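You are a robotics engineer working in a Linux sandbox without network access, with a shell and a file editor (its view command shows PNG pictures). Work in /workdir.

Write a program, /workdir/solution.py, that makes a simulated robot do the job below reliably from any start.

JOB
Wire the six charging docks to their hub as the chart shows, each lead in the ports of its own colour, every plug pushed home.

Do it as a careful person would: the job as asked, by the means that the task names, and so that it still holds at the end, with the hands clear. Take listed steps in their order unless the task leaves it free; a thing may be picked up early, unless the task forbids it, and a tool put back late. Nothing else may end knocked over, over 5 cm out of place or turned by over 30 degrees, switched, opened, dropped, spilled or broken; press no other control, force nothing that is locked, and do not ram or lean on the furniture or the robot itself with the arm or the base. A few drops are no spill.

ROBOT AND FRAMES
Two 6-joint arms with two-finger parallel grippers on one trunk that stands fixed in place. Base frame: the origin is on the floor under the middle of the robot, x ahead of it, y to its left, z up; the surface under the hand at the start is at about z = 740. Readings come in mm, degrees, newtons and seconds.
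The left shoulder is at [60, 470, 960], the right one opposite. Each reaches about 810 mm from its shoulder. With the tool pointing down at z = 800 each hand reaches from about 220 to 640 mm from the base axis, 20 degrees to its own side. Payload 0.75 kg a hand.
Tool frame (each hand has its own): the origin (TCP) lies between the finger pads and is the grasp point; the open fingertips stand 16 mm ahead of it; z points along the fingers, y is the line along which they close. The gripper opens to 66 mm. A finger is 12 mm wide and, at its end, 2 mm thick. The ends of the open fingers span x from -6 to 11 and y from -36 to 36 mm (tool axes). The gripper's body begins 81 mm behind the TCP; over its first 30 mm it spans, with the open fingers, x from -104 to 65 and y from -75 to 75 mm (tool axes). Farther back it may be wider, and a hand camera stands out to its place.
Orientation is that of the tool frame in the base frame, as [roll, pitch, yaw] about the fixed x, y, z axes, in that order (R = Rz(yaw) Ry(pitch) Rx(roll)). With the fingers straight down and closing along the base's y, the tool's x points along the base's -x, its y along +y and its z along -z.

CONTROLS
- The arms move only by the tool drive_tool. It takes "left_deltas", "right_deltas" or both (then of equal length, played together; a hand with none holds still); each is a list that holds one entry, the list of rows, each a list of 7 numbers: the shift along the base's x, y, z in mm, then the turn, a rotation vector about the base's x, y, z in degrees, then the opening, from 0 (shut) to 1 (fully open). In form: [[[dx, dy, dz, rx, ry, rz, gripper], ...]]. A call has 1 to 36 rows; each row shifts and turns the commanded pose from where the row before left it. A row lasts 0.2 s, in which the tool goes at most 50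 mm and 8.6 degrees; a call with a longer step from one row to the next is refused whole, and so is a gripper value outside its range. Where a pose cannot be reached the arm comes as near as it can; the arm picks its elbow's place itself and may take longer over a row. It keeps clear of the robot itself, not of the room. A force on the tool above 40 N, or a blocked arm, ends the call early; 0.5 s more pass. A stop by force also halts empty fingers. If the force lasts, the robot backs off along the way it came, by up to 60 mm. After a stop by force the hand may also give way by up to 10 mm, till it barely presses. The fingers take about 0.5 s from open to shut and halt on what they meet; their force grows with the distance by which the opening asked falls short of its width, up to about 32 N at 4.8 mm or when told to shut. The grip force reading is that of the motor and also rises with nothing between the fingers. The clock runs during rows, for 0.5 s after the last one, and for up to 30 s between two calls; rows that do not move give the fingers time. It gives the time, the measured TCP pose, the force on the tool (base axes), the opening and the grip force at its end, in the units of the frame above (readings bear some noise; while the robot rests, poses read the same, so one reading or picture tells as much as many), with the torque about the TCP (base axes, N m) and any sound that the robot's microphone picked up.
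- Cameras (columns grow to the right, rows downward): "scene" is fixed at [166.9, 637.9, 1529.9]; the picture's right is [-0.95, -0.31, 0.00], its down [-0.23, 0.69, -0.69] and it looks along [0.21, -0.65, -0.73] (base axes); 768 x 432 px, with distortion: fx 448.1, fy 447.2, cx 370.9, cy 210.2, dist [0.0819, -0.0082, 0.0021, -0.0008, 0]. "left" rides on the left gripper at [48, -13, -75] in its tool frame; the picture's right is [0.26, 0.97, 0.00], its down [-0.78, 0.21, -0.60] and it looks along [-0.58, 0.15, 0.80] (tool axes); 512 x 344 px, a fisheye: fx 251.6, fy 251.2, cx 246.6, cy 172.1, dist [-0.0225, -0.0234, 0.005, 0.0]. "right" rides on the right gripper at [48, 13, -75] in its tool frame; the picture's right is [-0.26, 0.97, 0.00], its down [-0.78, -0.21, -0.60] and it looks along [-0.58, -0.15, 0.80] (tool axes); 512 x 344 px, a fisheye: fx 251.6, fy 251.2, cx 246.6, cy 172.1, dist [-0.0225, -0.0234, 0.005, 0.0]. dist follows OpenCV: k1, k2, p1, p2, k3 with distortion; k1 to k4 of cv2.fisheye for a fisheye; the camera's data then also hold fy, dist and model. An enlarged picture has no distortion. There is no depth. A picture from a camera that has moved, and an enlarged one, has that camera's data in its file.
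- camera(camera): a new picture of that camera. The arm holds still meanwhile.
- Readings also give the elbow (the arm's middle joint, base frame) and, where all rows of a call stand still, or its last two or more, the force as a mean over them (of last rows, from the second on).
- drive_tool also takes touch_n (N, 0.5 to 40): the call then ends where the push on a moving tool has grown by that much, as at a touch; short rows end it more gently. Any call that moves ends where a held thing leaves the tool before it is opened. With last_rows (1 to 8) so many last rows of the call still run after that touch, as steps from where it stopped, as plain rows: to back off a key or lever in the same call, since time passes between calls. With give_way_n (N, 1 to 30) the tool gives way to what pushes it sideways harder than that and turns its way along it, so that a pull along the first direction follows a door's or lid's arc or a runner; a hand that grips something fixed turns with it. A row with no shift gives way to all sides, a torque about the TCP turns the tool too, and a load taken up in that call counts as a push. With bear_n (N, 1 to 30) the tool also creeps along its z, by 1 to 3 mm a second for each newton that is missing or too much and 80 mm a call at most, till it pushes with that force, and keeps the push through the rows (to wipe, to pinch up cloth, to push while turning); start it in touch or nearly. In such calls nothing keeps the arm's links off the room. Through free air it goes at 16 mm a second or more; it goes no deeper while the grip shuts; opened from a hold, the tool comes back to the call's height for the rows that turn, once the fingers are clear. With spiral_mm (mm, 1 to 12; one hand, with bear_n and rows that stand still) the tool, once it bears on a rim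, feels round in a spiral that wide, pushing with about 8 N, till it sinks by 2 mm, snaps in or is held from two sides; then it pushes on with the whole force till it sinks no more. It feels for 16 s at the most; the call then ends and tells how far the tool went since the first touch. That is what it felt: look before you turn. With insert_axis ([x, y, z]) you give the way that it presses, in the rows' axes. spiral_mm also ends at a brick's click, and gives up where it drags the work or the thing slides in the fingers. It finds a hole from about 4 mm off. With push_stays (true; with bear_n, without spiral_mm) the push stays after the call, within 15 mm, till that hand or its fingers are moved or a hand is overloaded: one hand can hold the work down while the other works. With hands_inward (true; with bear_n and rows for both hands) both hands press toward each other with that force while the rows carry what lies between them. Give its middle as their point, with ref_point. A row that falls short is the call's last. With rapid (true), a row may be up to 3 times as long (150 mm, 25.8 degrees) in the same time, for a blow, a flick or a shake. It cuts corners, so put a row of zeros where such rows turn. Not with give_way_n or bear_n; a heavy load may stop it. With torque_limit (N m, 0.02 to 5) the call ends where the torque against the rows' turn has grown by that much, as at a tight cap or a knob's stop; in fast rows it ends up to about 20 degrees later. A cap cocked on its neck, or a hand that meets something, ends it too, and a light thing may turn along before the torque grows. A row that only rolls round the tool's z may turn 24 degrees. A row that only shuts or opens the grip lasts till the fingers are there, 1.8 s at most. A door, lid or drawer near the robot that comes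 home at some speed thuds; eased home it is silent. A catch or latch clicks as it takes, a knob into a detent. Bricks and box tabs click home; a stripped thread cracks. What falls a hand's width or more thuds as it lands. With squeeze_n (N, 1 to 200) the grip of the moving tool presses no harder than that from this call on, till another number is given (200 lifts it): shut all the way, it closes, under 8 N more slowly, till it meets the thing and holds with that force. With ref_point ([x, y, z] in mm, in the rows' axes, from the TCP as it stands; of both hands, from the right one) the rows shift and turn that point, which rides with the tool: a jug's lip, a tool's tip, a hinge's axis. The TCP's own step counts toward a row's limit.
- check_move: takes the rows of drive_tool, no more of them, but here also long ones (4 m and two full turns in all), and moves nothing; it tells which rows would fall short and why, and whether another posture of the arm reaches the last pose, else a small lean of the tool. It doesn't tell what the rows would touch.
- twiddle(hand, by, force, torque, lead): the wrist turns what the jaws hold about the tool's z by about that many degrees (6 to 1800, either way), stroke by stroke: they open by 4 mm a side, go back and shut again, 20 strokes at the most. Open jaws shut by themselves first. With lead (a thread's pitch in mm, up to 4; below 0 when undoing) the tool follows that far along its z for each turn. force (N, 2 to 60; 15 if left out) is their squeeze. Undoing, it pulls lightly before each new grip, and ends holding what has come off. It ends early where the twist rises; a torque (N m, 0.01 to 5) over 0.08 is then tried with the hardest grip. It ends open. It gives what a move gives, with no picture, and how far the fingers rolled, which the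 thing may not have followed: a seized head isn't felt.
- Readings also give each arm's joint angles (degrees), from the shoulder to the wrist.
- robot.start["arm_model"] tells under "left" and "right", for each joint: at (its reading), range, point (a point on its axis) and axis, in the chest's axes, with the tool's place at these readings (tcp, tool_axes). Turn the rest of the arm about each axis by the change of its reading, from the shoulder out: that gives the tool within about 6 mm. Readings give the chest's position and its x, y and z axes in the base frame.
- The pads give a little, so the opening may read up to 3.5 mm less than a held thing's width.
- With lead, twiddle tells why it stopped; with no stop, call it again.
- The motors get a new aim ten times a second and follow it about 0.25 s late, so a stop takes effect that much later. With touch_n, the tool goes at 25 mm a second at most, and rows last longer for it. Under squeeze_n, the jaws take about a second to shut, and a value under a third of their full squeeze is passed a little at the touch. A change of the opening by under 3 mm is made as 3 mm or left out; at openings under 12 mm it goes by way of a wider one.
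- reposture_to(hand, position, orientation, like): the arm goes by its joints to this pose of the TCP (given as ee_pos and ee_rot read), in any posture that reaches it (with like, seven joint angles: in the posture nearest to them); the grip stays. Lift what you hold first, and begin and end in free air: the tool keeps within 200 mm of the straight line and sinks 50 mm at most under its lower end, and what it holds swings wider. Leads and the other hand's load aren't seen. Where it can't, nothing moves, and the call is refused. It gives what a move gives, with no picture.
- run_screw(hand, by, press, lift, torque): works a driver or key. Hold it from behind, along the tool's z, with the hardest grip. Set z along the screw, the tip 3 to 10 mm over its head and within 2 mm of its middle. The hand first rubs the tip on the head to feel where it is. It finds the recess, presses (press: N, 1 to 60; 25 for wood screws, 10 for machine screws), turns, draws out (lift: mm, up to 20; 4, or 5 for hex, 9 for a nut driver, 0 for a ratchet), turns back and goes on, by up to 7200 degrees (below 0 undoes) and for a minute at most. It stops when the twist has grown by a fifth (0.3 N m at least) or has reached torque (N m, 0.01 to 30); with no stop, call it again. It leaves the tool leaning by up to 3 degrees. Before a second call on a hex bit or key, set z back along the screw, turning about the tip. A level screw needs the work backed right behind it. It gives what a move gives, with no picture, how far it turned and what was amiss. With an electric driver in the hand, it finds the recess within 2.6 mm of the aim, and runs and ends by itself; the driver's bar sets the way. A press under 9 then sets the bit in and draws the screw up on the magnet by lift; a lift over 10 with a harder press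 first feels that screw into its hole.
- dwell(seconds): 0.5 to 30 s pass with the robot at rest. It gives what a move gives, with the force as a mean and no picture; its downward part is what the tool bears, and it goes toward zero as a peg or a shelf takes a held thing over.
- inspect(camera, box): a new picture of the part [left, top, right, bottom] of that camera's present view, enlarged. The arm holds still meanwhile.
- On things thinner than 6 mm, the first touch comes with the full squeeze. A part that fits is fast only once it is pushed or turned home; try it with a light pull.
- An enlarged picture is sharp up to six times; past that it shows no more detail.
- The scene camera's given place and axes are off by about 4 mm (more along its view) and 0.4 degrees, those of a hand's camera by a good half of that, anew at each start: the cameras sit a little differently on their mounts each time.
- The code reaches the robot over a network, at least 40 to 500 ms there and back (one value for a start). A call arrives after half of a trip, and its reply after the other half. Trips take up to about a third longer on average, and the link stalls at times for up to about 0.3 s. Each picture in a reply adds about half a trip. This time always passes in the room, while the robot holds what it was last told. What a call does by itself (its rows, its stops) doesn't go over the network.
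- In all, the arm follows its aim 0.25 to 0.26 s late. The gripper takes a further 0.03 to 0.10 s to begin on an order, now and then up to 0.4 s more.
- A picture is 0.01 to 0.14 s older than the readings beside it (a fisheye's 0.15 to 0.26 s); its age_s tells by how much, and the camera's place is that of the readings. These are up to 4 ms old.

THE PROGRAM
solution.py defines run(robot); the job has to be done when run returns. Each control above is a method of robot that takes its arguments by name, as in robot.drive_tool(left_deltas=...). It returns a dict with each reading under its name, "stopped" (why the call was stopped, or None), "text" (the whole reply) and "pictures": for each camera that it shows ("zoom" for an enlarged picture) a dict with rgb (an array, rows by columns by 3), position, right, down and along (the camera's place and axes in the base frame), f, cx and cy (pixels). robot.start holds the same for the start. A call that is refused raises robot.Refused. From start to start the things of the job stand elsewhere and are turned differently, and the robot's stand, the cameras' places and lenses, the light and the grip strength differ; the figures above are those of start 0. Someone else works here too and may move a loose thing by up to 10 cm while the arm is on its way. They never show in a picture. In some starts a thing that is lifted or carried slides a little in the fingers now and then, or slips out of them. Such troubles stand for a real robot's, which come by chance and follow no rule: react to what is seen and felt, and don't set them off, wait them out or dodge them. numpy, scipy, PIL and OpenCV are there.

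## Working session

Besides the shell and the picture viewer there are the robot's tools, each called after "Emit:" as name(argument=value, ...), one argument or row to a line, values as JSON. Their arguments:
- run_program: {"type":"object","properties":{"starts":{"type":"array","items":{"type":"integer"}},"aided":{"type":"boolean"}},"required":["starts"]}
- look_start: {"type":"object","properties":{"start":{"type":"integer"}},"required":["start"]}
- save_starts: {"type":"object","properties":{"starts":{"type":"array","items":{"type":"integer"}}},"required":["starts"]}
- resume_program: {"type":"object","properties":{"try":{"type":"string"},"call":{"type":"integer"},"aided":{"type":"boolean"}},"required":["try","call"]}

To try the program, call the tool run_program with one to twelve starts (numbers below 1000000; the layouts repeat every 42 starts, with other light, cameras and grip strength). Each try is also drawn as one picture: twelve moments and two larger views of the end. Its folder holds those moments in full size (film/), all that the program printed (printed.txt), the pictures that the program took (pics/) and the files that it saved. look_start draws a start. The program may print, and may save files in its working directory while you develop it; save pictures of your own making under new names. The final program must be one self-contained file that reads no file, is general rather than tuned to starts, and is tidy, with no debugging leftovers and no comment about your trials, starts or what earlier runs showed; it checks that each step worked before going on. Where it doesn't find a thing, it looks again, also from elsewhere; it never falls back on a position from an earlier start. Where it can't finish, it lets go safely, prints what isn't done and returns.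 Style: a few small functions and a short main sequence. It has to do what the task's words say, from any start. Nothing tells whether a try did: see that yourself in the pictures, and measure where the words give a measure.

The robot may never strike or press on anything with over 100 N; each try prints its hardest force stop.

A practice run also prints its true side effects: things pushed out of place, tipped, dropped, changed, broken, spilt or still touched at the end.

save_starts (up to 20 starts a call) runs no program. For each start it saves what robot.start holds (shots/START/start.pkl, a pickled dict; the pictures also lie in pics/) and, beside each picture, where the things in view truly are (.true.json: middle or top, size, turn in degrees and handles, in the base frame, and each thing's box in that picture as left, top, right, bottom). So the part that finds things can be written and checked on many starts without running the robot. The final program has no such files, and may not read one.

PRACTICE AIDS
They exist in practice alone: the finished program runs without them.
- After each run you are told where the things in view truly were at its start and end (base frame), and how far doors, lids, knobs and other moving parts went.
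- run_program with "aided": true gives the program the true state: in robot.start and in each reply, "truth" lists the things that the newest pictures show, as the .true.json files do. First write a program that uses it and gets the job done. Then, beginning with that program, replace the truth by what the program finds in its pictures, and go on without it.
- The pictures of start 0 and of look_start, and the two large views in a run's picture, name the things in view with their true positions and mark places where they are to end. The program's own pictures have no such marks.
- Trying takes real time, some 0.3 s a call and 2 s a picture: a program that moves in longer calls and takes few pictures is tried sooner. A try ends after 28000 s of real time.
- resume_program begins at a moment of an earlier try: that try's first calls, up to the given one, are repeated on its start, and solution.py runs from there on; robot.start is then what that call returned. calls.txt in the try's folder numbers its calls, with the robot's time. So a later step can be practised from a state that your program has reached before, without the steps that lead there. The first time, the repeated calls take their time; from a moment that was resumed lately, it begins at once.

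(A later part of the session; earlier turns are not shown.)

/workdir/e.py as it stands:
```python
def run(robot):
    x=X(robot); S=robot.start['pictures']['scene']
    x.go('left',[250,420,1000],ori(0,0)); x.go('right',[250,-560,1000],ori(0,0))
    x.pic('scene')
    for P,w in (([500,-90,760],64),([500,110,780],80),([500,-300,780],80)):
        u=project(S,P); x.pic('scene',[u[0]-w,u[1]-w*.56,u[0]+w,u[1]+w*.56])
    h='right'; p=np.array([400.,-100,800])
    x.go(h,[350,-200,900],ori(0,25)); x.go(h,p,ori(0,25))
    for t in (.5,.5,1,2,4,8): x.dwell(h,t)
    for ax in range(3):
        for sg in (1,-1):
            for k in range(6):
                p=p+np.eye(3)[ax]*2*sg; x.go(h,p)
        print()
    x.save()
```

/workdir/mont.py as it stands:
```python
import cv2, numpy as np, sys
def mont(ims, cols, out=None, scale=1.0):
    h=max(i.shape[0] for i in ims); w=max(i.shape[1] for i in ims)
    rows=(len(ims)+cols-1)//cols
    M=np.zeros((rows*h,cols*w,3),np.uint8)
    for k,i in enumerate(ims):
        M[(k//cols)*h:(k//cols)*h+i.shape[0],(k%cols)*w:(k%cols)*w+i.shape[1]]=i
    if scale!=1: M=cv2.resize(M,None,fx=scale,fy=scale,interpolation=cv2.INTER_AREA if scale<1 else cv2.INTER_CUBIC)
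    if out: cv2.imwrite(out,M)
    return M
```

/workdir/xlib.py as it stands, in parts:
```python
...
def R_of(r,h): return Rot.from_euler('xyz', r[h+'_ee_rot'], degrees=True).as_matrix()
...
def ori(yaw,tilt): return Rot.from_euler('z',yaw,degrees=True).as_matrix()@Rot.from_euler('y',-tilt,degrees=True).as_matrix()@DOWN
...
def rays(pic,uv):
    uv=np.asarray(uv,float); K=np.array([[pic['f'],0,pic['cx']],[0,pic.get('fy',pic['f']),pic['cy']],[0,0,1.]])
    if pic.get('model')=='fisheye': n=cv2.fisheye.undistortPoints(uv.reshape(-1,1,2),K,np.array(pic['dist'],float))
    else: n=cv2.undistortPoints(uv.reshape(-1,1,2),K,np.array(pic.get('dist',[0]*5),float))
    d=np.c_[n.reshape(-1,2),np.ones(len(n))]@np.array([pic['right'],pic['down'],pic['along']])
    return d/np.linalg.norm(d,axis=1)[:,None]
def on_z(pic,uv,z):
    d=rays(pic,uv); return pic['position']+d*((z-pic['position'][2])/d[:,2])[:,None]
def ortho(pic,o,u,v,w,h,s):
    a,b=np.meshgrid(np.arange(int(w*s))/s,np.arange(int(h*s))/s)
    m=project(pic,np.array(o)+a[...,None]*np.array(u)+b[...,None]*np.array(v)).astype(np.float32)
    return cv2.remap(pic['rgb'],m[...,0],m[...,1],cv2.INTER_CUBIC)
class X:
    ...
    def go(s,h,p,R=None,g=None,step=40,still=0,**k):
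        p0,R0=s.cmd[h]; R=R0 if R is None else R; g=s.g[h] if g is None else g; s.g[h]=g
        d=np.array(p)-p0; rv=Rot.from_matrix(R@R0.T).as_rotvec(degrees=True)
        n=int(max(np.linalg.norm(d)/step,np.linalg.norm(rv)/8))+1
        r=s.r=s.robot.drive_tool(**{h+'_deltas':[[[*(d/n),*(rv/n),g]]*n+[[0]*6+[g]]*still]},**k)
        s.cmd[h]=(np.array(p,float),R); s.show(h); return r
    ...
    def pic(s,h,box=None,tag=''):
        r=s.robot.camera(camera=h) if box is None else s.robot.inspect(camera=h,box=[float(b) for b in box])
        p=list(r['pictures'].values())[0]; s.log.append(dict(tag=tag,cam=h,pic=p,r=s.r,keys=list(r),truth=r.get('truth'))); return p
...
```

```bash
cd /workdir; head -37 runs/005_start1/printed.txt | cut -c1-175; python3 -c "
from mont import *
import glob
fs=sorted(glob.glob('runs/005_start1/pics/*.png'))
ims=[cv2.imread(f) for f in fs if '000_' not in f]
mont(ims,2,'v/a.png')
"
```

```text
l t 2.4 cmd [ 250.  420. 1000.] err [ 2.9 -1.5  6.6] [-0.4  0.  -0.1] F [4.2, -2.1, 1.2] q [14.5, -29.8, 0.0, 128.2, 0.4, 81.5, 14.3] w 65.9 
r t 5.0 cmd [ 250. -560. 1000.] err [-1.3  1.8  8.3] [ 0.6 -0.6  0.2] F [0.3, -1.0, 3.1] q [-25.8, -28.2, 0.0, 126.7, 0.8, 81.2, -26.1] w 65.9 
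r t 9.0 cmd [ 350. -200.  900.] err [-5.  -7.3  2. ] [ 0.18  0.4  -0.02] F [-3.5, -4.2, 0.9] q [52.4, 4.8, 0.0, 119.8, -28.5, 43.4, 71.4] w 65.9 
r t 10.5 cmd [ 400. -100.  800.] err [-4.4 -7.3  1.7] [-0.27 -0.    0.17] F [-2.7, -4.3, 1.7] q [55.3, 33.3, 0.0, 97.4, -33.2, 39.6, 79.2] w 65.9 
r t 11.7 cmd [ 400. -100.  800.] err [-3.7 -5.1  0.9] [-0.18 -0.1   0.22] F [-3.4, -6.2, 1.4] q [55.4, 33.6, 0.0, 97.0, -33.2, 39.6, 79.3] w 65.9 
r t 12.9 cmd [ 400. -100.  800.] err [-3.5 -4.8  1. ] [-0.18 -0.1   0.22] F [-2.9, -4.3, 1.4] q [55.4, 33.6, 0.0, 96.9, -33.2, 39.6, 79.3] w 65.9 
r t 14.6 cmd [ 400. -100.  800.] err [-3.3 -4.4  0.8] [-0.09 -0.1   0.26] F [-2.3, -3.8, 1.7] q [55.4, 33.7, 0.0, 96.8, -33.2, 39.6, 79.3] w 65.9 
r t 17.3 cmd [ 400. -100.  800.] err [-3.1 -3.9  0.9] [-0.09 -0.2   0.26] F [-1.3, -3.6, 2.3] q [55.5, 33.7, 0.0, 96.7, -33.2, 39.6, 79.3] w 65.9 
r t 22.0 cmd [ 400. -100.  800.] err [-2.7 -3.3  1.2] [ 0.  -0.2  0.3] F [-2.0, -2.5, 1.8] q [55.5, 33.8, 0.0, 96.6, -33.3, 39.6, 79.3] w 65.9 
r t 30.7 cmd [ 400. -100.  800.] err [-2.7 -2.8  0.7] [ 0.  -0.2  0.3] F [-1.0, -2.2, 1.0] q [55.5, 33.9, 0.0, 96.5, -33.3, 39.5, 79.3] w 65.9 
r t 31.6 cmd [ 402. -100.  800.] err [-4.5 -2.9  0.7] [ 0.  -0.2  0.3] F [-2.8, -2.1, 2.2] q [55.5, 33.9, 0.0, 96.5, -33.3, 39.5, 79.3] w 65.9 
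r t 32.5 cmd [ 404. -100.  800.] err [-4.7 -4.4  0.7] [-0.18 -0.2   0.22] F [-3.1, -3.2, 0.9] q [55.2, 33.9, 0.0, 96.5, -33.3, 39.5, 79.0] w 65.9 
r t 33.4 cmd [ 406. -100.  800.] err [-5.3 -4.8  0.8] [-0.18 -0.2   0.32] F [-4.8, -5.1, 1.2] q [55.0, 34.0, 0.0, 96.3, -33.2, 39.5, 78.6] w 65.9 
r t 34.3 cmd [ 408. -100.  800.] err [-5.4 -5.1  1.2] [-0.09 -0.2   0.36] F [-4.0, -4.7, 1.8] q [54.8, 34.0, 0.0, 96.1, -33.0, 39.5, 78.2] w 65.9 
r t 35.2 cmd [ 410. -100.  800.] err [-5.1 -4.4  1. ] [-0.09 -0.2   0.36] F [-3.6, -5.2, 1.1] q [54.6, 34.3, 0.0, 95.6, -32.9, 39.5, 77.9] w 65.9 
r t 36.1 cmd [ 412. -100.  800.] err [-5.  -4.   1.4] [ 0.  -0.2  0.4] F [-4.8, -6.4, 1.4] q [54.4, 34.4, 0.0, 95.3, -32.7, 39.6, 77.5] w 65.9 
r t 37.0 cmd [ 410. -100.  800.] err [-2.9 -4.   1.5] [ 0.  -0.2  0.3] F [-2.0, -1.3, 2.2] q [54.3, 34.5, 0.0, 95.3, -32.7, 39.6, 77.5] w 65.9 
r t 37.9 cmd [ 408. -100.  800.] err [-1.2 -3.6  1.5] [ 0.18 -0.3   0.08] F [1.2, 1.2, 1.6] q [54.4, 34.5, 0.0, 95.3, -32.8, 39.5, 78.0] w 65.9 
r t 38.7 cmd [ 406. -100.  800.] err [-0.8 -2.9  0.8] [ 0.18 -0.3   0.18] F [1.3, 2.4, 2.3] q [54.6, 34.5, 0.0, 95.4, -32.9, 39.5, 78.2] w 65.9 
r t 39.6 cmd [ 404. -100.  800.] err [-0.7 -2.8 -0.2] [ 0.09 -0.2   0.14] F [2.8, 1.6, 0.3] q [54.8, 34.5, 0.0, 95.6, -33.0, 39.5, 78.5] w 65.9 
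r t 40.5 cmd [ 402. -100.  800.] err [-1.  -3.7 -1.7] [-0.09 -0.1   0.16] F [1.8, 2.5, 1.6] q [55.0, 34.5, 0.0, 96.0, -33.1, 39.5, 78.9] w 65.9 
r t 41.4 cmd [ 400. -100.  800.] err [-1.9 -3.8 -3.1] [-0.27 -0.1   0.07] F [2.2, 3.4, 0.2] q [55.3, 34.4, 0.0, 96.3, -33.3, 39.5, 79.3] w 65.9 

r t 42.3 cmd [400. -98. 800.] err [-2.8 -5.  -3.1] [-0.27 -0.1   0.27] F [0.2, -0.4, -0.3] q [55.5, 34.4, 0.0, 96.3, -33.4, 39.5, 79.4] w 65.9 
r t 43.2 cmd [400. -96. 800.] err [-3.9 -6.  -3. ] [-0.36 -0.1   0.43] F [-3.2, -5.2, 0.3] q [55.7, 34.5, 0.0, 96.3, -33.4, 39.6, 79.4] w 65.9 
r t 44.1 cmd [400. -94. 800.] err [-3.6 -6.6 -1.9] [-0.18 -0.1   0.42] F [-3.2, -5.6, 1.0] q [55.8, 34.5, 0.0, 96.0, -33.3, 39.8, 79.4] w 65.9 
r t 45.0 cmd [400. -92. 800.] err [-2.9 -6.3  0. ] [ 0.  -0.2  0.2] F [-3.7, -6.0, 1.5] q [55.8, 34.5, 0.0, 95.5, -33.1, 40.0, 79.4] w 65.9 
r t 45.9 cmd [400. -90. 800.] err [-3.3 -6.3  0. ] [ 0.09 -0.3   0.34] F [-4.3, -5.6, 1.4] q [56.0, 34.6, 0.0, 95.2, -33.0, 40.2, 79.4] w 65.9 
r t 46.8 cmd [400. -88. 800.] err [-2.7 -6.5  0.3] [ 0.09 -0.3   0.14] F [-4.2, -6.5, 1.3] q [56.1, 34.9, 0.0, 94.6, -32.8, 40.5, 79.3] w 65.9 
r t 47.7 cmd [400. -90. 800.] err [-3.  -4.   0.3] [ 0.09 -0.3   0.24] F [-2.2, -2.4, 1.6] q [56.2, 35.0, 0.0, 94.5, -32.8, 40.5, 79.3] w 65.9 
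r t 48.6 cmd [400. -92. 800.] err [-3.  -2.   0.1] [ 0.09 -0.3   0.24] F [2.3, 2.3, 0.7] q [56.1, 35.0, 0.0, 94.6, -32.8, 40.4, 79.3] w 65.9 
r t 49.5 cmd [400. -94. 800.] err [-3.5 -2.4 -2.2] [-0.09 -0.1   0.36] F [0.9, 3.6, 0.2] q [56.0, 35.0, 0.0, 95.1, -33.0, 40.1, 79.3] w 65.9 
r t 50.4 cmd [400. -96. 800.] err [-3.1 -3.  -3.7] [-0.27 -0.    0.27] F [2.5, 4.3, -0.9] q [55.8, 35.0, 0.0, 95.4, -33.0, 40.0, 79.3] w 65.9 
r t 51.3 cmd [400. -98. 800.] err [-3.9 -3.6 -6. ] [-0.54  0.1   0.35] F [2.0, 3.8, -0.7] q [55.7, 35.0, 0.0, 95.9, -33.2, 39.7, 79.3] w 65.9 
r t 52.2 cmd [ 400. -100.  800.] err [-4.3 -3.4 -7.4] [-0.73  0.3   0.36] F [3.1, 5.1, -1.1] q [55.6, 35.0, 0.0, 96.3, -33.3, 39.5, 79.4] w 65.9 

r t 53.1 cmd [ 400. -100.  802.] err [ -4.6  -4.7 -10.1] [-0.82  0.29  0.32] F [3.1, 5.1, -2.1] q [55.6, 34.9, 0.0, 96.5, -33.3, 39.5, 79.4] w 65.9 
```

View /workdir/v/a.png

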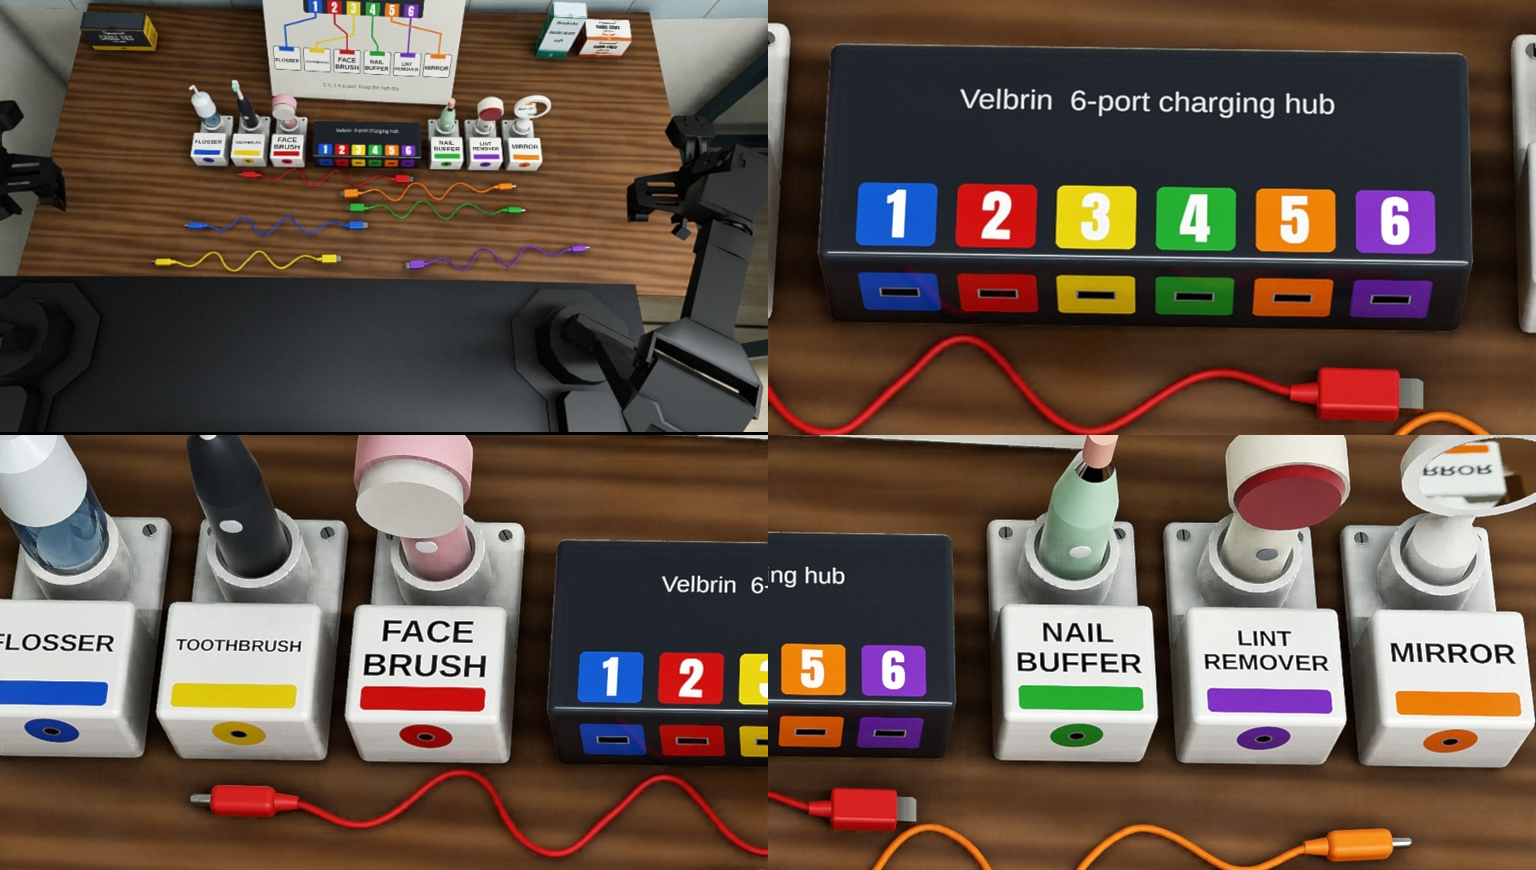

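```bash
cd /workdir
cat > m1.py <<'E'
from xlib import *
from mont import *
L=pickle.load(open('runs/005_start1/log.pkl','rb'))
H=L[1]['pic']; print(H['f'])
b=on_z(H,[[65,319.5],[688,330]],740); print(b)
u=(b[1]-b[0]); u/=np.linalg.norm(u); n=np.array([-u[1],u[0],0]); print(u,n)
def on_pl(pic,uv,o,n):
    d=rays(pic,uv); return pic['position']+d*(((o-pic['position'])@n)/(d@n))[:,None]
print(on_pl(H,[[54,253],[704,263]],b[0],n))
print(on_pl(H,[[131,292],[229,293.5],[328,295],[426,296.5],[525,298],[623,299.5]],b[0],n))
f=ortho(H,b[0]-u*10+[0,0,55],u,[0,0,-1],230,60,6)
D=L[3]['pic']
f2=ortho(D,b[0]+u*200+[0,0,55],u,[0,0,-1],230,60,6)
t=ortho(H,[450,-140,752],[0,-1,0],[-1,0,0],76,40,9)
t1=ortho(H,[450,-140,746],[0,-1,0],[-1,0,0],76,40,9)
t2=ortho(D,[430,-366,752],[0,-1,0],[-1,0,0],76,40,9)
t3=ortho(D,[430,-366,746],[0,-1,0],[-1,0,0],76,40,9)
cv2.imwrite('v/a.png',mont([f,f2,np.hstack([t,t1]),np.hstack([t2,t3])],1)[...,::-1])
E
python3 m1.py
```

```text
3112.6
[[ 464.96   30.4   740.  ]
 [ 464.28 -205.51  740.  ]]
[-0. -1.  0.] [ 1. -0.  0.]
[[ 464.96   28.9   794.36]
 [ 464.27 -206.6   795.03]]
[[ 464.88    3.42  764.04]
 [ 464.78  -33.02  764.16]
 [ 464.67  -69.81  764.29]
 [ 464.56 -106.21  764.41]
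 [ 464.46 -142.95  764.54]
 [ 464.35 -179.3   764.66]]
```

View /workdir/v/a.png

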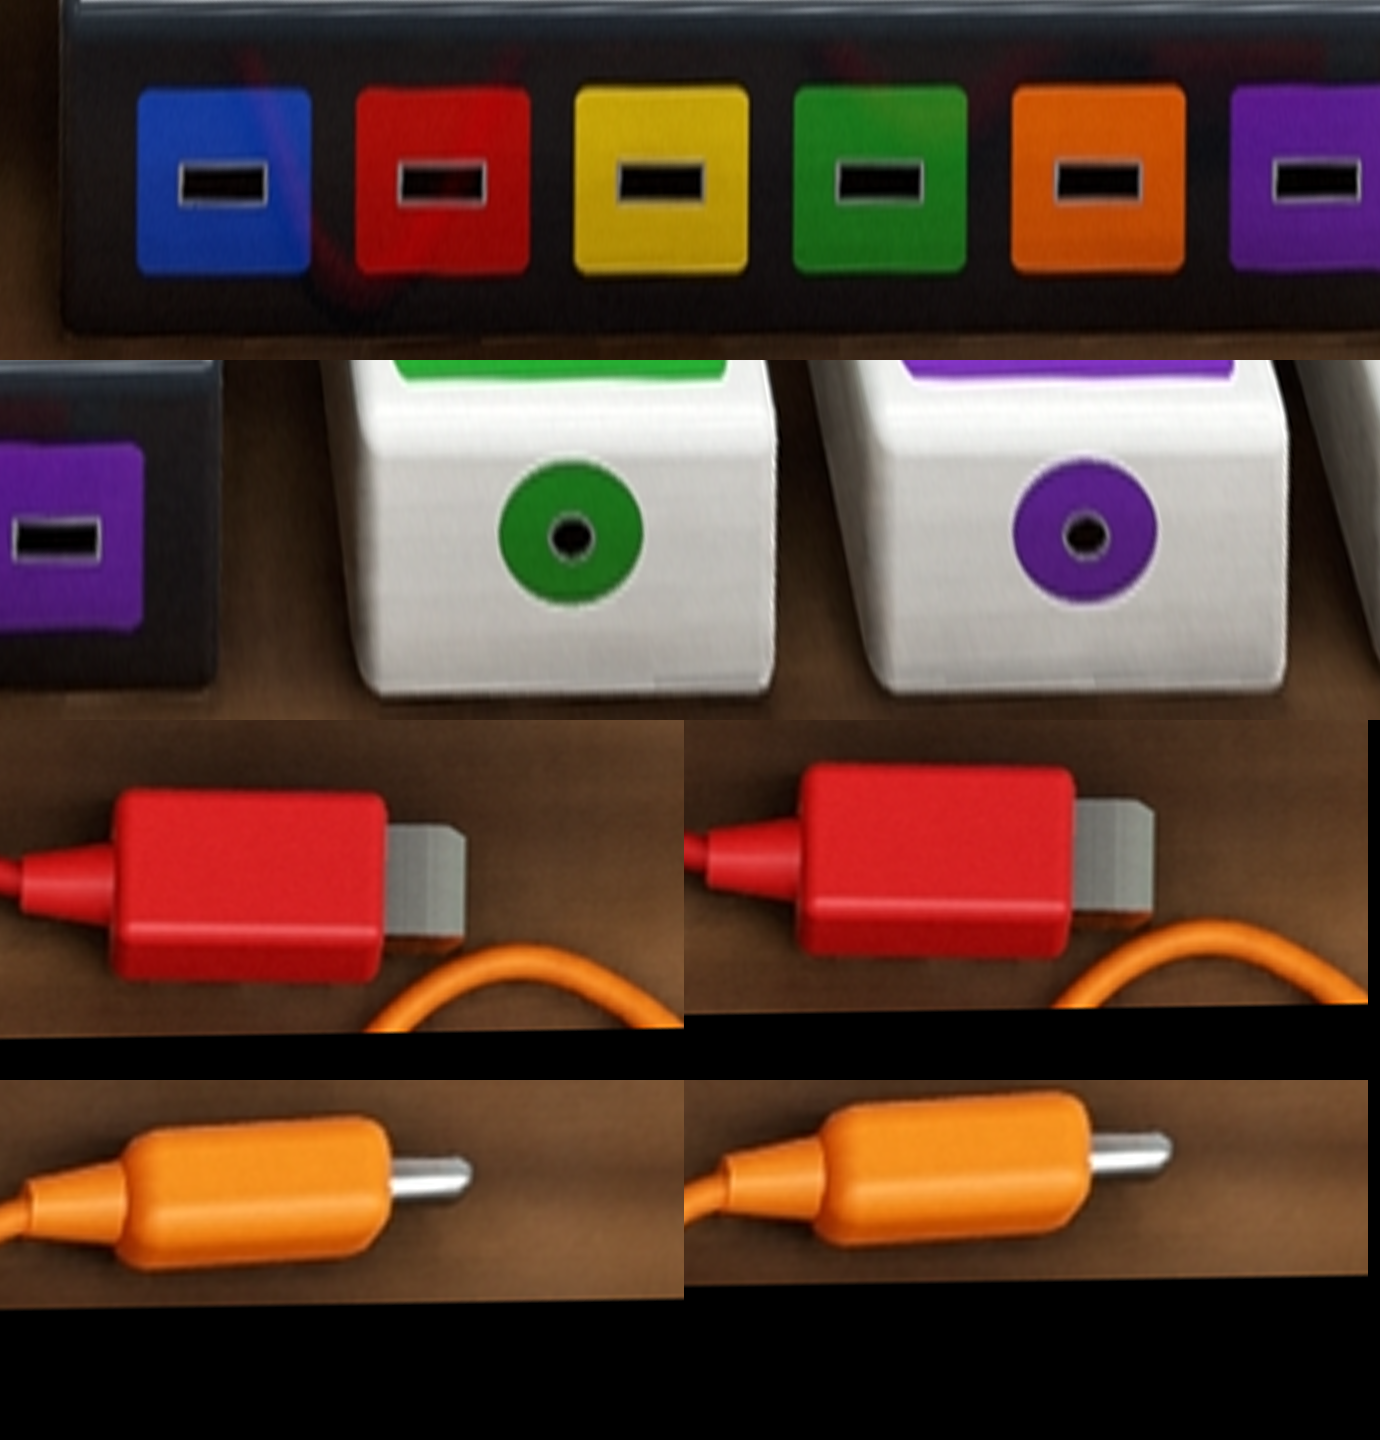

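```bash
cd /workdir
cat >> xlib.py <<'E'
class Kin:
    def __init__(s,start,h):
        m=start['arm_model'][h]; k=[0,1,3,4,5,6]; s.k=k
        s.at=np.radians(np.array(m['at'])[k]); s.pt=np.array(m['point'])[k]+[0,0,960.]; s.ax=np.array(m['axis'])[k]; s.ax/=np.linalg.norm(s.ax,axis=1)[:,None]
        s.tcp=np.array(m['tcp'])+[0,0,960.]; s.R=Rot.from_matrix(np.array(m['tool_axes']).T).as_matrix()
    def fk(s,q):
        R=np.eye(3); t=np.zeros(3); A=[];P=[]
        for i in range(6):
            A.append(R@s.ax[i]); P.append(R@s.pt[i]+t)
            Q=Rot.from_rotvec(A[-1]*(q[i]-s.at[i])).as_matrix(); R=Q@R; t=Q@(t-P[-1])+P[-1]
        p=R@s.tcp+t; A=np.array(A)
        return p,R@s.R,np.vstack([np.cross(A,p-np.array(P)).T,A.T])
    def ik(s,p,R,q):
        q=np.array(q,float)
        for _ in range(20):
            a,B,J=s.fk(q); e=np.r_[p-a,Rot.from_matrix(R@B.T).as_rotvec()]
            d=np.linalg.solve(J,e); q+=d*min(1,.4/max(abs(d).max(),1e-9))
            if abs(d).max()<1e-7: break
        return q
    def q(s,r,h): return s.ik(np.array(r[h+'_ee_pos']),R_of(r,h),np.radians(np.array(r[h+'_joint angles'])[s.k]))
E
cat > m2.py <<'E'
from xlib import *
import re
S=pickle.load(open('shots/1/start.pkl','rb')); K=Kin(S,'right')
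for l in open('runs/005_start1/printed.txt').readlines()[3:]:
    if not l.startswith('r t'): continue
    v=[np.array(g.replace(',',' ').split(),float) for g in re.findall(r'\[([^\]]*)\]',l)]
    p,e,er,F,q=v; q=np.radians(q[K.k]); R=ori(0,25)
    qa=K.ik(p+e,Rot.from_rotvec(er,degrees=True).as_matrix()@R,q); qc=K.ik(p,R,q)
    print(l.split()[2],'q',np.degrees(qa),'e',np.degrees(qc-qa),'chk',abs(np.degrees(qa-q)).max().round(2))
E
python3 m2.py
```

```text
10.5 q [ 55.33  33.22  97.45 -33.2   39.57  79.17] e [ 0.02  1.36 -2.21  0.61  0.56 -0.48] chk 0.08
11.7 q [ 55.42  33.58  96.98 -33.27  39.57  79.26] e [-0.07  0.99 -1.75  0.67  0.55 -0.57] chk 0.07
12.9 q [ 55.42  33.62  96.88 -33.23  39.63  79.21] e [-0.07  0.95 -1.65  0.63  0.5  -0.52] chk 0.09
14.6 q [ 55.41  33.67  96.84 -33.2   39.52  79.17] e [-0.05  0.91 -1.6   0.61  0.61 -0.48] chk 0.13
17.3 q [ 55.46  33.72  96.74 -33.33  39.55  79.31] e [-0.1   0.85 -1.51  0.74  0.57 -0.62] chk 0.13
22.0 q [ 55.43  33.75  96.62 -33.24  39.53  79.18] e [-0.08  0.83 -1.38  0.64  0.6  -0.49] chk 0.12
30.7 q [ 55.47  33.87  96.51 -33.25  39.53  79.22] e [-0.12  0.71 -1.27  0.65  0.59 -0.53] chk 0.08
31.6 q [ 55.44  33.87  96.5  -33.24  39.53  79.19] e [-0.3   0.87 -1.59  0.78  0.65 -0.84] chk 0.11
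32.5 q [ 55.19  33.92  96.4  -33.24  39.66  78.94] e [-0.25  0.98 -1.81  0.9   0.57 -0.93] chk 0.16
33.4 q [ 55.    33.96  96.3  -33.16  39.59  78.6 ] e [-0.27  1.11 -2.04  0.95  0.68 -0.93] chk 0.09
34.3 q [ 54.76  34.    96.14 -33.01  39.5   78.22] e [-0.23  1.25 -2.21  0.93  0.83 -0.89] chk 0.04
35.2 q [ 54.57  34.29  95.61 -32.83  39.61  77.83] e [-0.25  1.12 -2.01  0.88  0.76 -0.85] chk 0.11
36.1 q [ 54.35  34.43  95.25 -32.62  39.62  77.4 ] e [-0.24  1.16 -1.99  0.81  0.81 -0.75] chk 0.1
37.0 q [ 54.35  34.44  95.19 -32.61  39.69  77.47] e [-0.04  0.97 -1.6   0.66  0.68 -0.48] chk 0.11
37.9 q [ 54.43  34.43  95.26 -32.79  39.59  77.96] e [ 0.09  0.82 -1.33  0.71  0.73 -0.64] chk 0.09
38.7 q [ 54.64  34.44  95.41 -32.91  39.5   78.21] e [ 0.09  0.63 -1.15  0.7   0.77 -0.54] chk 0.06
39.6 q [ 54.83  34.47  95.57 -32.94  39.54  78.47] e [ 0.1   0.44 -0.98  0.6   0.68 -0.47] chk 0.06
40.5 q [ 55.02  34.42  95.99 -33.1   39.47  78.8 ] e [ 0.13  0.32 -1.08  0.64  0.7  -0.45] chk 0.1
41.4 q [ 55.37  34.43  96.33 -33.43  39.53  79.5 ] e [-0.01  0.15 -1.1   0.84  0.6  -0.81] chk 0.2
42.3 q [ 55.5   34.42  96.36 -33.43  39.49  79.45] e [ 0.    0.4  -1.59  0.97  0.89 -0.8 ] chk 0.06
43.2 q [ 55.69  34.44  96.29 -33.43  39.62  79.42] e [-0.05  0.62 -1.99  1.09  1.01 -0.81] chk 0.06
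44.1 q [ 55.72  34.43  96.04 -33.21  39.7   79.27] e [ 0.06  0.87 -2.21  0.99  1.19 -0.71] chk 0.13
45.0 q [ 55.83  34.49  95.48 -33.03  40.07  79.33] e [ 0.1   1.05 -2.12  0.94  1.07 -0.82] chk 0.07
45.9 q [ 56.01  34.63  95.24 -33.1   40.07  79.43] e [ 0.06  1.15 -2.36  1.13  1.32 -0.96] chk 0.13
46.8 q [ 56.1   34.89  94.65 -32.93  40.47  79.44] e [ 0.11  1.13 -2.25  1.08  1.19 -1.02] chk 0.14
47.7 q [ 56.15  34.91  94.61 -32.91  40.46  79.38] e [-0.09  0.87 -1.74  0.94  0.93 -0.92] chk 0.11
48.6 q [ 56.15  34.94  94.61 -32.93  40.44  79.4 ] e [-0.23  0.6  -1.26  0.84  0.7  -0.89] chk 0.13
49.5 q [ 56.    34.95  95.09 -32.95  40.11  79.26] e [-0.21  0.35 -1.26  0.73  0.77 -0.71] chk 0.05
50.4 q [ 55.78  34.94  95.44 -33.05  39.96  79.27] e [-0.14  0.11 -1.14  0.71  0.68 -0.67] chk 0.06
51.3 q [ 55.7   34.95  95.97 -33.3   39.7   79.39] e [-0.2  -0.14 -1.2   0.83  0.68 -0.75] chk 0.1
52.2 q [ 55.59  34.96  96.22 -33.21  39.63  79.22] e [-0.24 -0.39 -0.99  0.61  0.5  -0.53] chk 0.18
53.1 q [ 55.56  34.91  96.5  -33.4   39.52  79.42] e [-0.2  -0.58 -1.29  0.98  0.84 -0.95] chk 0.1
54.0 q [ 55.51  34.87  96.54 -33.23  39.47  79.15] e [-0.15 -0.78 -1.37  0.98  1.11 -0.91] chk 0.15
54.9 q [ 55.54  34.93  96.47 -32.99  39.79  78.89] e [-0.19 -1.07 -1.32  0.9   1.02 -0.87] chk 0.11
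55.8 q [ 55.56  34.9   96.54 -32.91  39.94  78.77] e [-0.21 -1.28 -1.43  0.99  1.1  -0.97] chk 0.07
56.7 q [ 55.53  34.56  96.64 -32.75  40.13  78.53] e [-0.17 -1.17 -1.56  0.99  1.14 -0.94] chk 0.07
57.6 q [ 55.51  34.37  96.56 -32.59  40.34  78.3 ] e [-0.16 -1.22 -1.53  0.99  1.16 -0.93] chk 0.06
58.5 q [ 55.51  34.34  96.56 -32.56  40.38  78.27] e [-0.16 -0.95 -1.49  0.8   0.9  -0.68] chk 0.04
59.4 q [ 55.5   34.35  96.49 -32.53  40.46  78.31] e [-0.15 -0.73 -1.38  0.61  0.58 -0.5 ] chk 0.11
60.3 q [ 55.53  34.25  96.63 -32.78  40.14  78.63] e [-0.17 -0.39 -1.49  0.7   0.67 -0.61] chk 0.06
61.1 q [ 55.54  34.26  96.59 -32.9   40.1   78.82] e [-0.19 -0.17 -1.41  0.65  0.48 -0.58] chk 0.04
62.0 q [ 55.54  34.26  96.59 -33.11  39.82  79.07] e [-0.19  0.08 -1.38  0.69  0.54 -0.6 ] chk 0.12
62.9 q [ 55.52  34.26  96.57 -33.21  39.64  79.21] e [-0.16  0.32 -1.34  0.61  0.49 -0.52] chk 0.14
```

```bash
cd /workdir; cat > e.py <<'E'
def run(robot):
    x=X(robot); x.show=lambda h:None; out=[]
    for h,p,R in (('right',[400,-100,800],ori(0,25)),('left',[430,200,800],ori(0,25)),('right',[350,-450,800],ori(-90,25))):
        K=Kin(robot.start,h); x.go(h,np.array(p)+[0,0,80],R); x.go(h,p,R,still=5)
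        q0=K.ik(np.array(p,float),R,K.q(x.r,h)); amp=np.array([.8,2.5,2,1,1.2,1])*[1,1,-1,1,1,1]
        for a in np.r_[np.linspace(0,1,9),np.linspace(1,-1,17),np.linspace(-1,1,17),np.linspace(1,0,9)]:
            qc=q0+np.radians(amp*a); pp,RR,_=K.fk(qc); r=x.go(h,pp,RR,still=4)
            out.append((h,r['t'],qc,K.q(r,h),np.r_[r[h+'_ft_force'],r[h+'_torque']],K.fk(qc)[2]))
        x.go(h,np.array(p)+[-50,0,150],ori(0,0))
    pickle.dump(out,open('log.pkl','wb'))
E
cat xlib.py e.py > solution.py
```

```text
(no output)
```

Emit:
run_program(
  starts=[1,2],
)

```text
start 1: the program ran to its end; ended at 285 s after 165 calls; force stops 0; side effects: none; picture: runs/006_start1/film.png
truly, at the start (base frame, mm): blue lead middle [312.0, 91.0, 742.0]; flat blue plug middle [315.0, -79.0, 746.0], turned -179.0 degrees; round blue plug middle [309.0, 260.0, 746.0], turned 1.0 degrees; yellow lead middle [234.0, 145.0, 742.0]; flat yellow plug middle [239.0, -25.0, 746.0], turned -178.0 degrees; round yellow plug middle [229.0, 314.0, 746.0], turned 2.0 degrees; red lead middle [428.0, -9.0, 742.0]; flat red plug middle [425.0, -179.0, 746.0], turned 179.0 degrees; round red plug middle [430.0, 160.0, 746.0], turned -1.0 degrees; green lead middle [355.0, -250.0, 742.0]; flat green plug middle [355.0, -81.0, 746.0], turned 0.0 degrees; round green plug middle [356.0, -420.0, 746.0], turned -180.0 degrees; purple lead middle [250.0, -376.0, 742.0]; flat purple plug middle [230.0, -208.0, 746.0], turned 7.0 degrees; round purple plug middle [271.0, -545.0, 746.0], turned -173.0 degrees; orange lead middle [400.0, -236.0, 742.0]
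truly, at the end (base frame, mm): blue lead middle [312.0, 91.0, 742.0]; flat blue plug middle [315.0, -79.0, 746.0], turned -179.0 degrees; round blue plug middle [309.0, 260.0, 746.0], turned 1.0 degrees; yellow lead middle [234.0, 145.0, 742.0]; flat yellow plug middle [239.0, -25.0, 746.0], turned -178.0 degrees; round yellow plug middle [229.0, 314.0, 746.0], turned 2.0 degrees; red lead middle [428.0, -9.0, 742.0]; flat red plug middle [425.0, -179.0, 746.0], turned 179.0 degrees; round red plug middle [430.0, 160.0, 746.0], turned -1.0 degrees; green lead middle [355.0, -250.0, 742.0]; flat green plug middle [355.0, -81.0, 746.0], turned 0.0 degrees; round green plug middle [356.0, -420.0, 746.0], turned -180.0 degrees; purple lead middle [250.0, -376.0, 742.0]; flat purple plug middle [230.0, -208.0, 746.0], turned 7.0 degrees; round purple plug middle [271.0, -545.0, 746.0], turned -173.0 degrees; orange lead middle [400.0, -236.0, 742.0]

start 2: the program ran to its end; ended at 319 s after 165 calls; force stops 0; side effects: none; picture: runs/006_start2/film.png
truly, at the start (base frame, mm): blue lead middle [342.0, 50.0, 742.0]; flat blue plug middle [332.0, -120.0, 746.0], turned 177.0 degrees; round blue plug middle [351.0, 219.0, 746.0], turned -3.0 degrees; yellow lead middle [417.0, 159.0, 742.0]; flat yellow plug middle [459.0, -6.0, 746.0], turned -166.0 degrees; round yellow plug middle [374.0, 323.0, 746.0], turned 14.0 degrees; red lead middle [453.0, 20.0, 750.0]; flat red plug middle [456.0, -150.0, 746.0], turned -179.0 degrees; round red plug middle [450.0, 189.0, 746.0], turned 1.0 degrees; green lead middle [455.0, -431.0, 742.0]; flat green plug middle [445.0, -262.0, 746.0], turned 4.0 degrees; round green plug middle [466.0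, -601.0, 746.0], turned -176.0 degrees; purple lead middle [289.0, -355.0, 742.0]; flat purple plug middle [263.0, -188.0, 746.0], turned 9.0 degrees; round purple plug middle [315.0, -523.0, 746.0], turned -171.0 degrees; orange lead middle [389.0, -389.0, 742.0]
truly, at the end (base frame, mm): blue lead middle [342.0, 50.0, 742.0]; flat blue plug middle [332.0, -120.0, 746.0], turned 177.0 degrees; round blue plug middle [351.0, 219.0, 746.0], turned -3.0 degrees; yellow lead middle [417.0, 159.0, 742.0]; flat yellow plug middle [459.0, -6.0, 746.0], turned -166.0 degrees; round yellow plug middle [374.0, 323.0, 746.0], turned 14.0 degrees; red lead middle [453.0, 20.0, 750.0]; flat red plug middle [456.0, -150.0, 746.0], turned -179.0 degrees; round red plug middle [450.0, 189.0, 746.0], turned 1.0 degrees; green lead middle [455.0, -431.0, 742.0]; flat green plug middle [445.0, -262.0, 746.0], turned 4.0 degrees; round green plug middle [466.0, -601.0, 746.0], turned -176.0 degrees; purple lead middle [289.0, -355.0, 742.0]; flat purple plug middle [263.0, -188.0, 746.0], turned 9.0 degrees; round purple plug middle [315.0, -523.0, 746.0], turned -171.0 degrees; orange lead middle [389.0, -389.0, 742.0]
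```

```bash
cd /workdir; python3 -c "import matplotlib; print(matplotlib.__version__)"; cat > plot.py <<'E'
import cv2, numpy as np
COL=[(200,0,0),(0,0,220),(0,150,0),(0,140,220),(150,0,150),(90,90,90)]
def panel(series,w=300,h=200,title='',dots=False):
    im=np.full((h,w,3),255,np.uint8); X=np.concatenate([s[0] for s in series]); Y=np.concatenate([s[1] for s in series])
    x0,x1,y0,y1=X.min(),X.max()+1e-9,Y.min(),Y.max()+1e-9
    f=lambda x,y:np.c_[35+(np.array(x)-x0)/(x1-x0)*(w-45),h-18-(np.array(y)-y0)/(y1-y0)*(h-36)].astype(np.int32)
    if y0<0<y1: cv2.polylines(im,[f([x0,x1],[0,0])],False,(200,200,200))
    for s,c in zip(series,COL):
        if not dots: cv2.polylines(im,[f(*s)],False,c,1,cv2.LINE_AA)
        for p in f(*s): cv2.circle(im,tuple(int(a) for a in p),1,c,-1)
    for t,p in ((f'{y1:.2f}',(0,22)),(f'{y0:.2f}',(0,h-18)),(f'{x0:.1f}',(35,h-3)),(f'{x1:.1f}',(w-45,h-3)),(title,(60,11))): cv2.putText(im,t,p,0,.38,(0,0,0))
    return im
E
cat > m3.py <<'E'
from xlib import *
from plot import *
from mont import *
O=[pickle.load(open(f'runs/006_start{s}/log.pkl','rb')) for s in (1,2)]
P=[]
for b in range(3):
    for j in range(6):
        ser=[]
        for o in O:
            o=o[b*52:(b+1)*52]; qc=np.degrees([a[2][j] for a in o]); q=np.degrees([a[3][j] for a in o]); ser.append((qc-qc[0],qc-q))
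        P.append(panel(ser,260,190,f'pose{b} e{j+1} vs cmd'))
    for o in O:
        o=o[b*52:(b+1)*52]; e=np.array([a[2]-a[3] for a in o]); tau=np.array([a[5].T@(a[4]*[1e-3,1e-3,1e-3,1,1,1]) for a in o])
        fits=[np.polyfit(e[:,j],tau[:,j],1) for j in range(6)]
        print(b,'kp',np.array([f[0] for f in fits]),'e at tau0',np.degrees([-f[1]/f[0] for f in fits]),'res',np.array([np.std(tau[:,j]-np.polyval(fits[j],e[:,j])) for j in range(6)]))
mont(P,6,'v/a.png')
E
python3 m3.py
```

```text
0 kp [-164.77  -14.24 -166.86    8.13  146.33   -2.16] e at tau0 [-0.06  1.13 -1.35  0.35  0.74 -0.58] res [0.38 0.45 0.74 0.14 0.66 0.03]
0 kp [-183.19  -19.25 -135.3     5.07  116.2    -0.87] e at tau0 [-0.23  0.41 -1.24  1.05  0.57 -0.64] res [0.32 0.41 0.67 0.1  0.6  0.04]
1 kp [-133.31  -23.27 -149.24    7.41   91.32   -2.41] e at tau0 [ 0.06  1.09 -0.84 -0.1   0.52  0.03] res [0.22 0.4  0.58 0.09 0.4  0.03]
1 kp [ -87.26  -21.19 -176.52    3.96  104.55   -1.36] e at tau0 [ 0.16  1.32 -0.9  -0.78  0.51  0.72] res [0.35 0.35 0.46 0.1  0.41 0.03]
2 kp [-118.86   -1.45 -189.77   10.21  156.49   -3.28] e at tau0 [-0.39  5.14 -0.7   0.48 -0.6  -0.39] res [0.28 0.29 0.48 0.14 0.44 0.03]
2 kp [-145.81   -6.58 -175.65   13.97  124.82   -0.63] e at tau0 [-0.68  1.92 -0.41  0.57 -1.15 -0.71] res [0.33 0.25 0.61 0.11 0.57 0.03]Traceback (most recent call last):
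  File "<string>", line 1, in <module>
    import matplotlib; print(matplotlib.__version__)
    ^^^^^^^^^^^^^^^^^
ModuleNotFoundError: No module named 'matplotlib'
```

View /workdir/v/a.png

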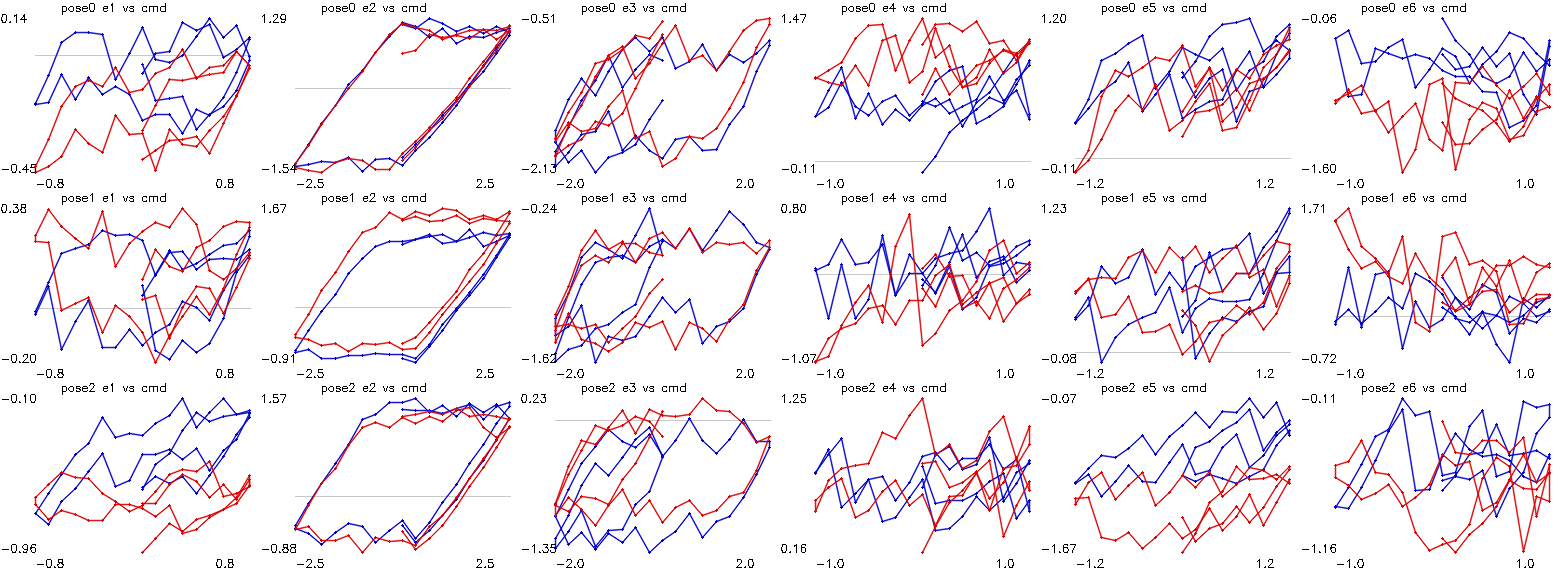

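```bash
cd /workdir
mkdir -p parts; cat > parts/10_arm.py <<'E'
import cv2
import numpy as np
from scipy.optimize import least_squares
from scipy.spatial.transform import Rotation

# ---------------------------------------------------------------- poses


def pose(position=(0, 0, 0), rotation=np.eye(3)):
    T = np.eye(4)
    T[:3, :3], T[:3, 3] = rotation, position
    return T


def turn(degrees):
    return Rotation.from_rotvec(degrees, degrees=True).as_matrix()


def turn_of(R):
    return Rotation.from_matrix(R[:3, :3]).as_rotvec(degrees=True)


def carry(T, points):
    return np.asarray(points, float) @ T[:3, :3].T + T[:3, 3]


def shifted(T, shift):
    return pose(T[:3, 3] + shift, T[:3, :3])


def step_between(A, B):
    """Shift and turn, in base axes, that lead from pose A to pose B."""
    return np.r_[B[:3, 3] - A[:3, 3], turn_of(B[:3, :3] @ A[:3, :3].T)]


def stepped(T, step):
    return pose(T[:3, 3] + step[:3], turn(step[3:]) @ T[:3, :3])


inv, norm = np.linalg.inv, np.linalg.norm

# ---------------------------------------------------------------- arms

JOINTS = [0, 1, 3, 4, 5, 6]
PLAY = np.array([0.13, 1.2, 0.47, 0.12, 0.18, 0.12])   # degrees by which friction makes a joint trail


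class Arm:
    """One arm, driven with allowance for the friction and sag of its joints."""

    def __init__(self, robot, side):
        self.robot, self.side, self.reading = robot, side, robot.start
        model, chest = robot.start["arm_model"][side], np.round(robot.start["chest position"])
        self.zero = np.array(model["at"])[JOINTS]
        self.limits = np.array(model["range"])[JOINTS]
        self.pivots = np.array(model["point"])[JOINTS] + chest
        self.axes = np.array([a / norm(a) for a in np.array(model["axis"])[JOINTS]])
        self.home = pose(model["tcp"] + chest, turn(turn_of(np.array(model["tool_axes"]).T)))
        self.aim, self.sag, self.opening = self.tool(), np.zeros(6), 66.0

    def get(self, name):
        return np.array(self.reading[f"{self.side}_{name}"])

    def tool(self):
        return pose(self.get("ee_pos"), Rotation.from_euler("xyz", self.get("ee_rot"), degrees=True).as_matrix())

    def joints(self):
        return self.solve(self.tool(), self.get("joint angles")[JOINTS])

    def forward(self, q):
        """Tool pose at joint angles q, and its change per degree of each joint."""
        T, axes, pivots = np.eye(4), [], []
        for axis, pivot, angle in zip(self.axes, self.pivots, q - self.zero):
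            axes.append(T[:3, :3] @ axis)
            pivots.append(carry(T, pivot))
            R = cv2.Rodrigues(axis * np.radians(angle))[0]
            T = T @ pose(pivot - R @ pivot, R)
        T = T @ self.home
        return T, np.c_[np.radians(np.cross(axes, T[:3, 3] - pivots)), axes].T

    def solve(self, T, q):
        for _ in range(25):
            here, J = self.forward(q)
            dq = np.linalg.lstsq(J, step_between(here, T), rcond=1e-4)[0]
            q = q + dq * min(1, 20 / (abs(dq).max() + 1e-9))
            if abs(dq).max() < 1e-3:
                break
        return q

    def send(self, aims, **options):
        """Drive the commanded pose through these poses."""
        rows = []
        for aim in aims:
            step = step_between(self.aim, aim)
            n = int(max(norm(step[:3]) / 49, norm(step[3:]) / 8.4)) + 1
            rows += [[*(step / n), self.opening / 66]] * n
            self.aim = aim
        for i in range(0, len(rows), 36):
            self.reading = self.robot.drive_tool(**{self.side + "_deltas": [rows[i:i + 36]]}, **options)
            if self.reading["stopped"]:
                self.aim = self.forward(self.joints() + self.sag)[0]
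                return False
        return True

    def move(self, *goals, speed=30.0, hold=3):
        """Go in straight lines through the goals (speed in mm a row) and rest free of strain."""
        start = q = self.joints()
        here, aims, way = self.tool(), [], np.zeros(6)
        for goal in goals:
            step = step_between(here, goal)
            n = int(max(norm(step[:3]) / speed, norm(step[3:]) / 6)) + 1
            for k in range(1, n + 1):
                last, q = q, self.solve(stepped(here, step * k / n), q)
                way = np.clip((q - last) * n / 0.03, -1, 1)
                aims.append(self.forward(q + self.sag + way * PLAY)[0])
            here = goal
        rest = self.forward(q + self.sag + way * PLAY * [1, 0.3, 0.5, 1, 1, 1])[0]
        if not self.send(aims + aims[-1:] * hold + [rest]):
            return False
        end = self.joints()
        went = (abs(end - start) > 0.05) | (abs(q - end) > 0.05)
        self.sag += (q - end) * went * 0.8
        return True
E
cat > build.sh <<'E'
#!/bin/bash
cd /workdir; cat parts/*.py "$@" > solution.py; python3 -m py_compile solution.py
E
chmod +x build.sh
cat > e.py <<'E'
import pickle
np.set_printoptions(precision=2,suppress=True,linewidth=160)
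def ori(yaw,tilt): return turn([0,0,yaw])@turn([0,-tilt,0])@np.diag([-1.,1,-1])
def run(robot):
    rng=np.random.default_rng(0); out=[]
    for h,p,R in (('right',[400,-100,800],ori(0,25)),('left',[430,200,800],ori(0,25))):
        a=Arm(robot,h); T=pose(p,R); a.move(shifted(T,[0,0,80]))
        E=[]
        for i in range(12):
            G=shifted(T,rng.uniform(-3,3,3)); es=[]
            for k in range(4):
                q0=a.joints(); s0=a.sag.copy(); a.move(G); es.append(step_between(G,a.tool())); out.append((h,q0,a.solve(G,q0),a.joints(),s0))
            E.append(es)
        E=np.array(E); print(h,'rms by iteration\n',np.sqrt((E[1:]**2).mean(0)),a.sag,a.reading['t'])
        a.move(shifted(T,[-50,0,150]))
    pickle.dump(out,open('log.pkl','wb'))
E
./build.sh e.py
```

```text
(no output)
```

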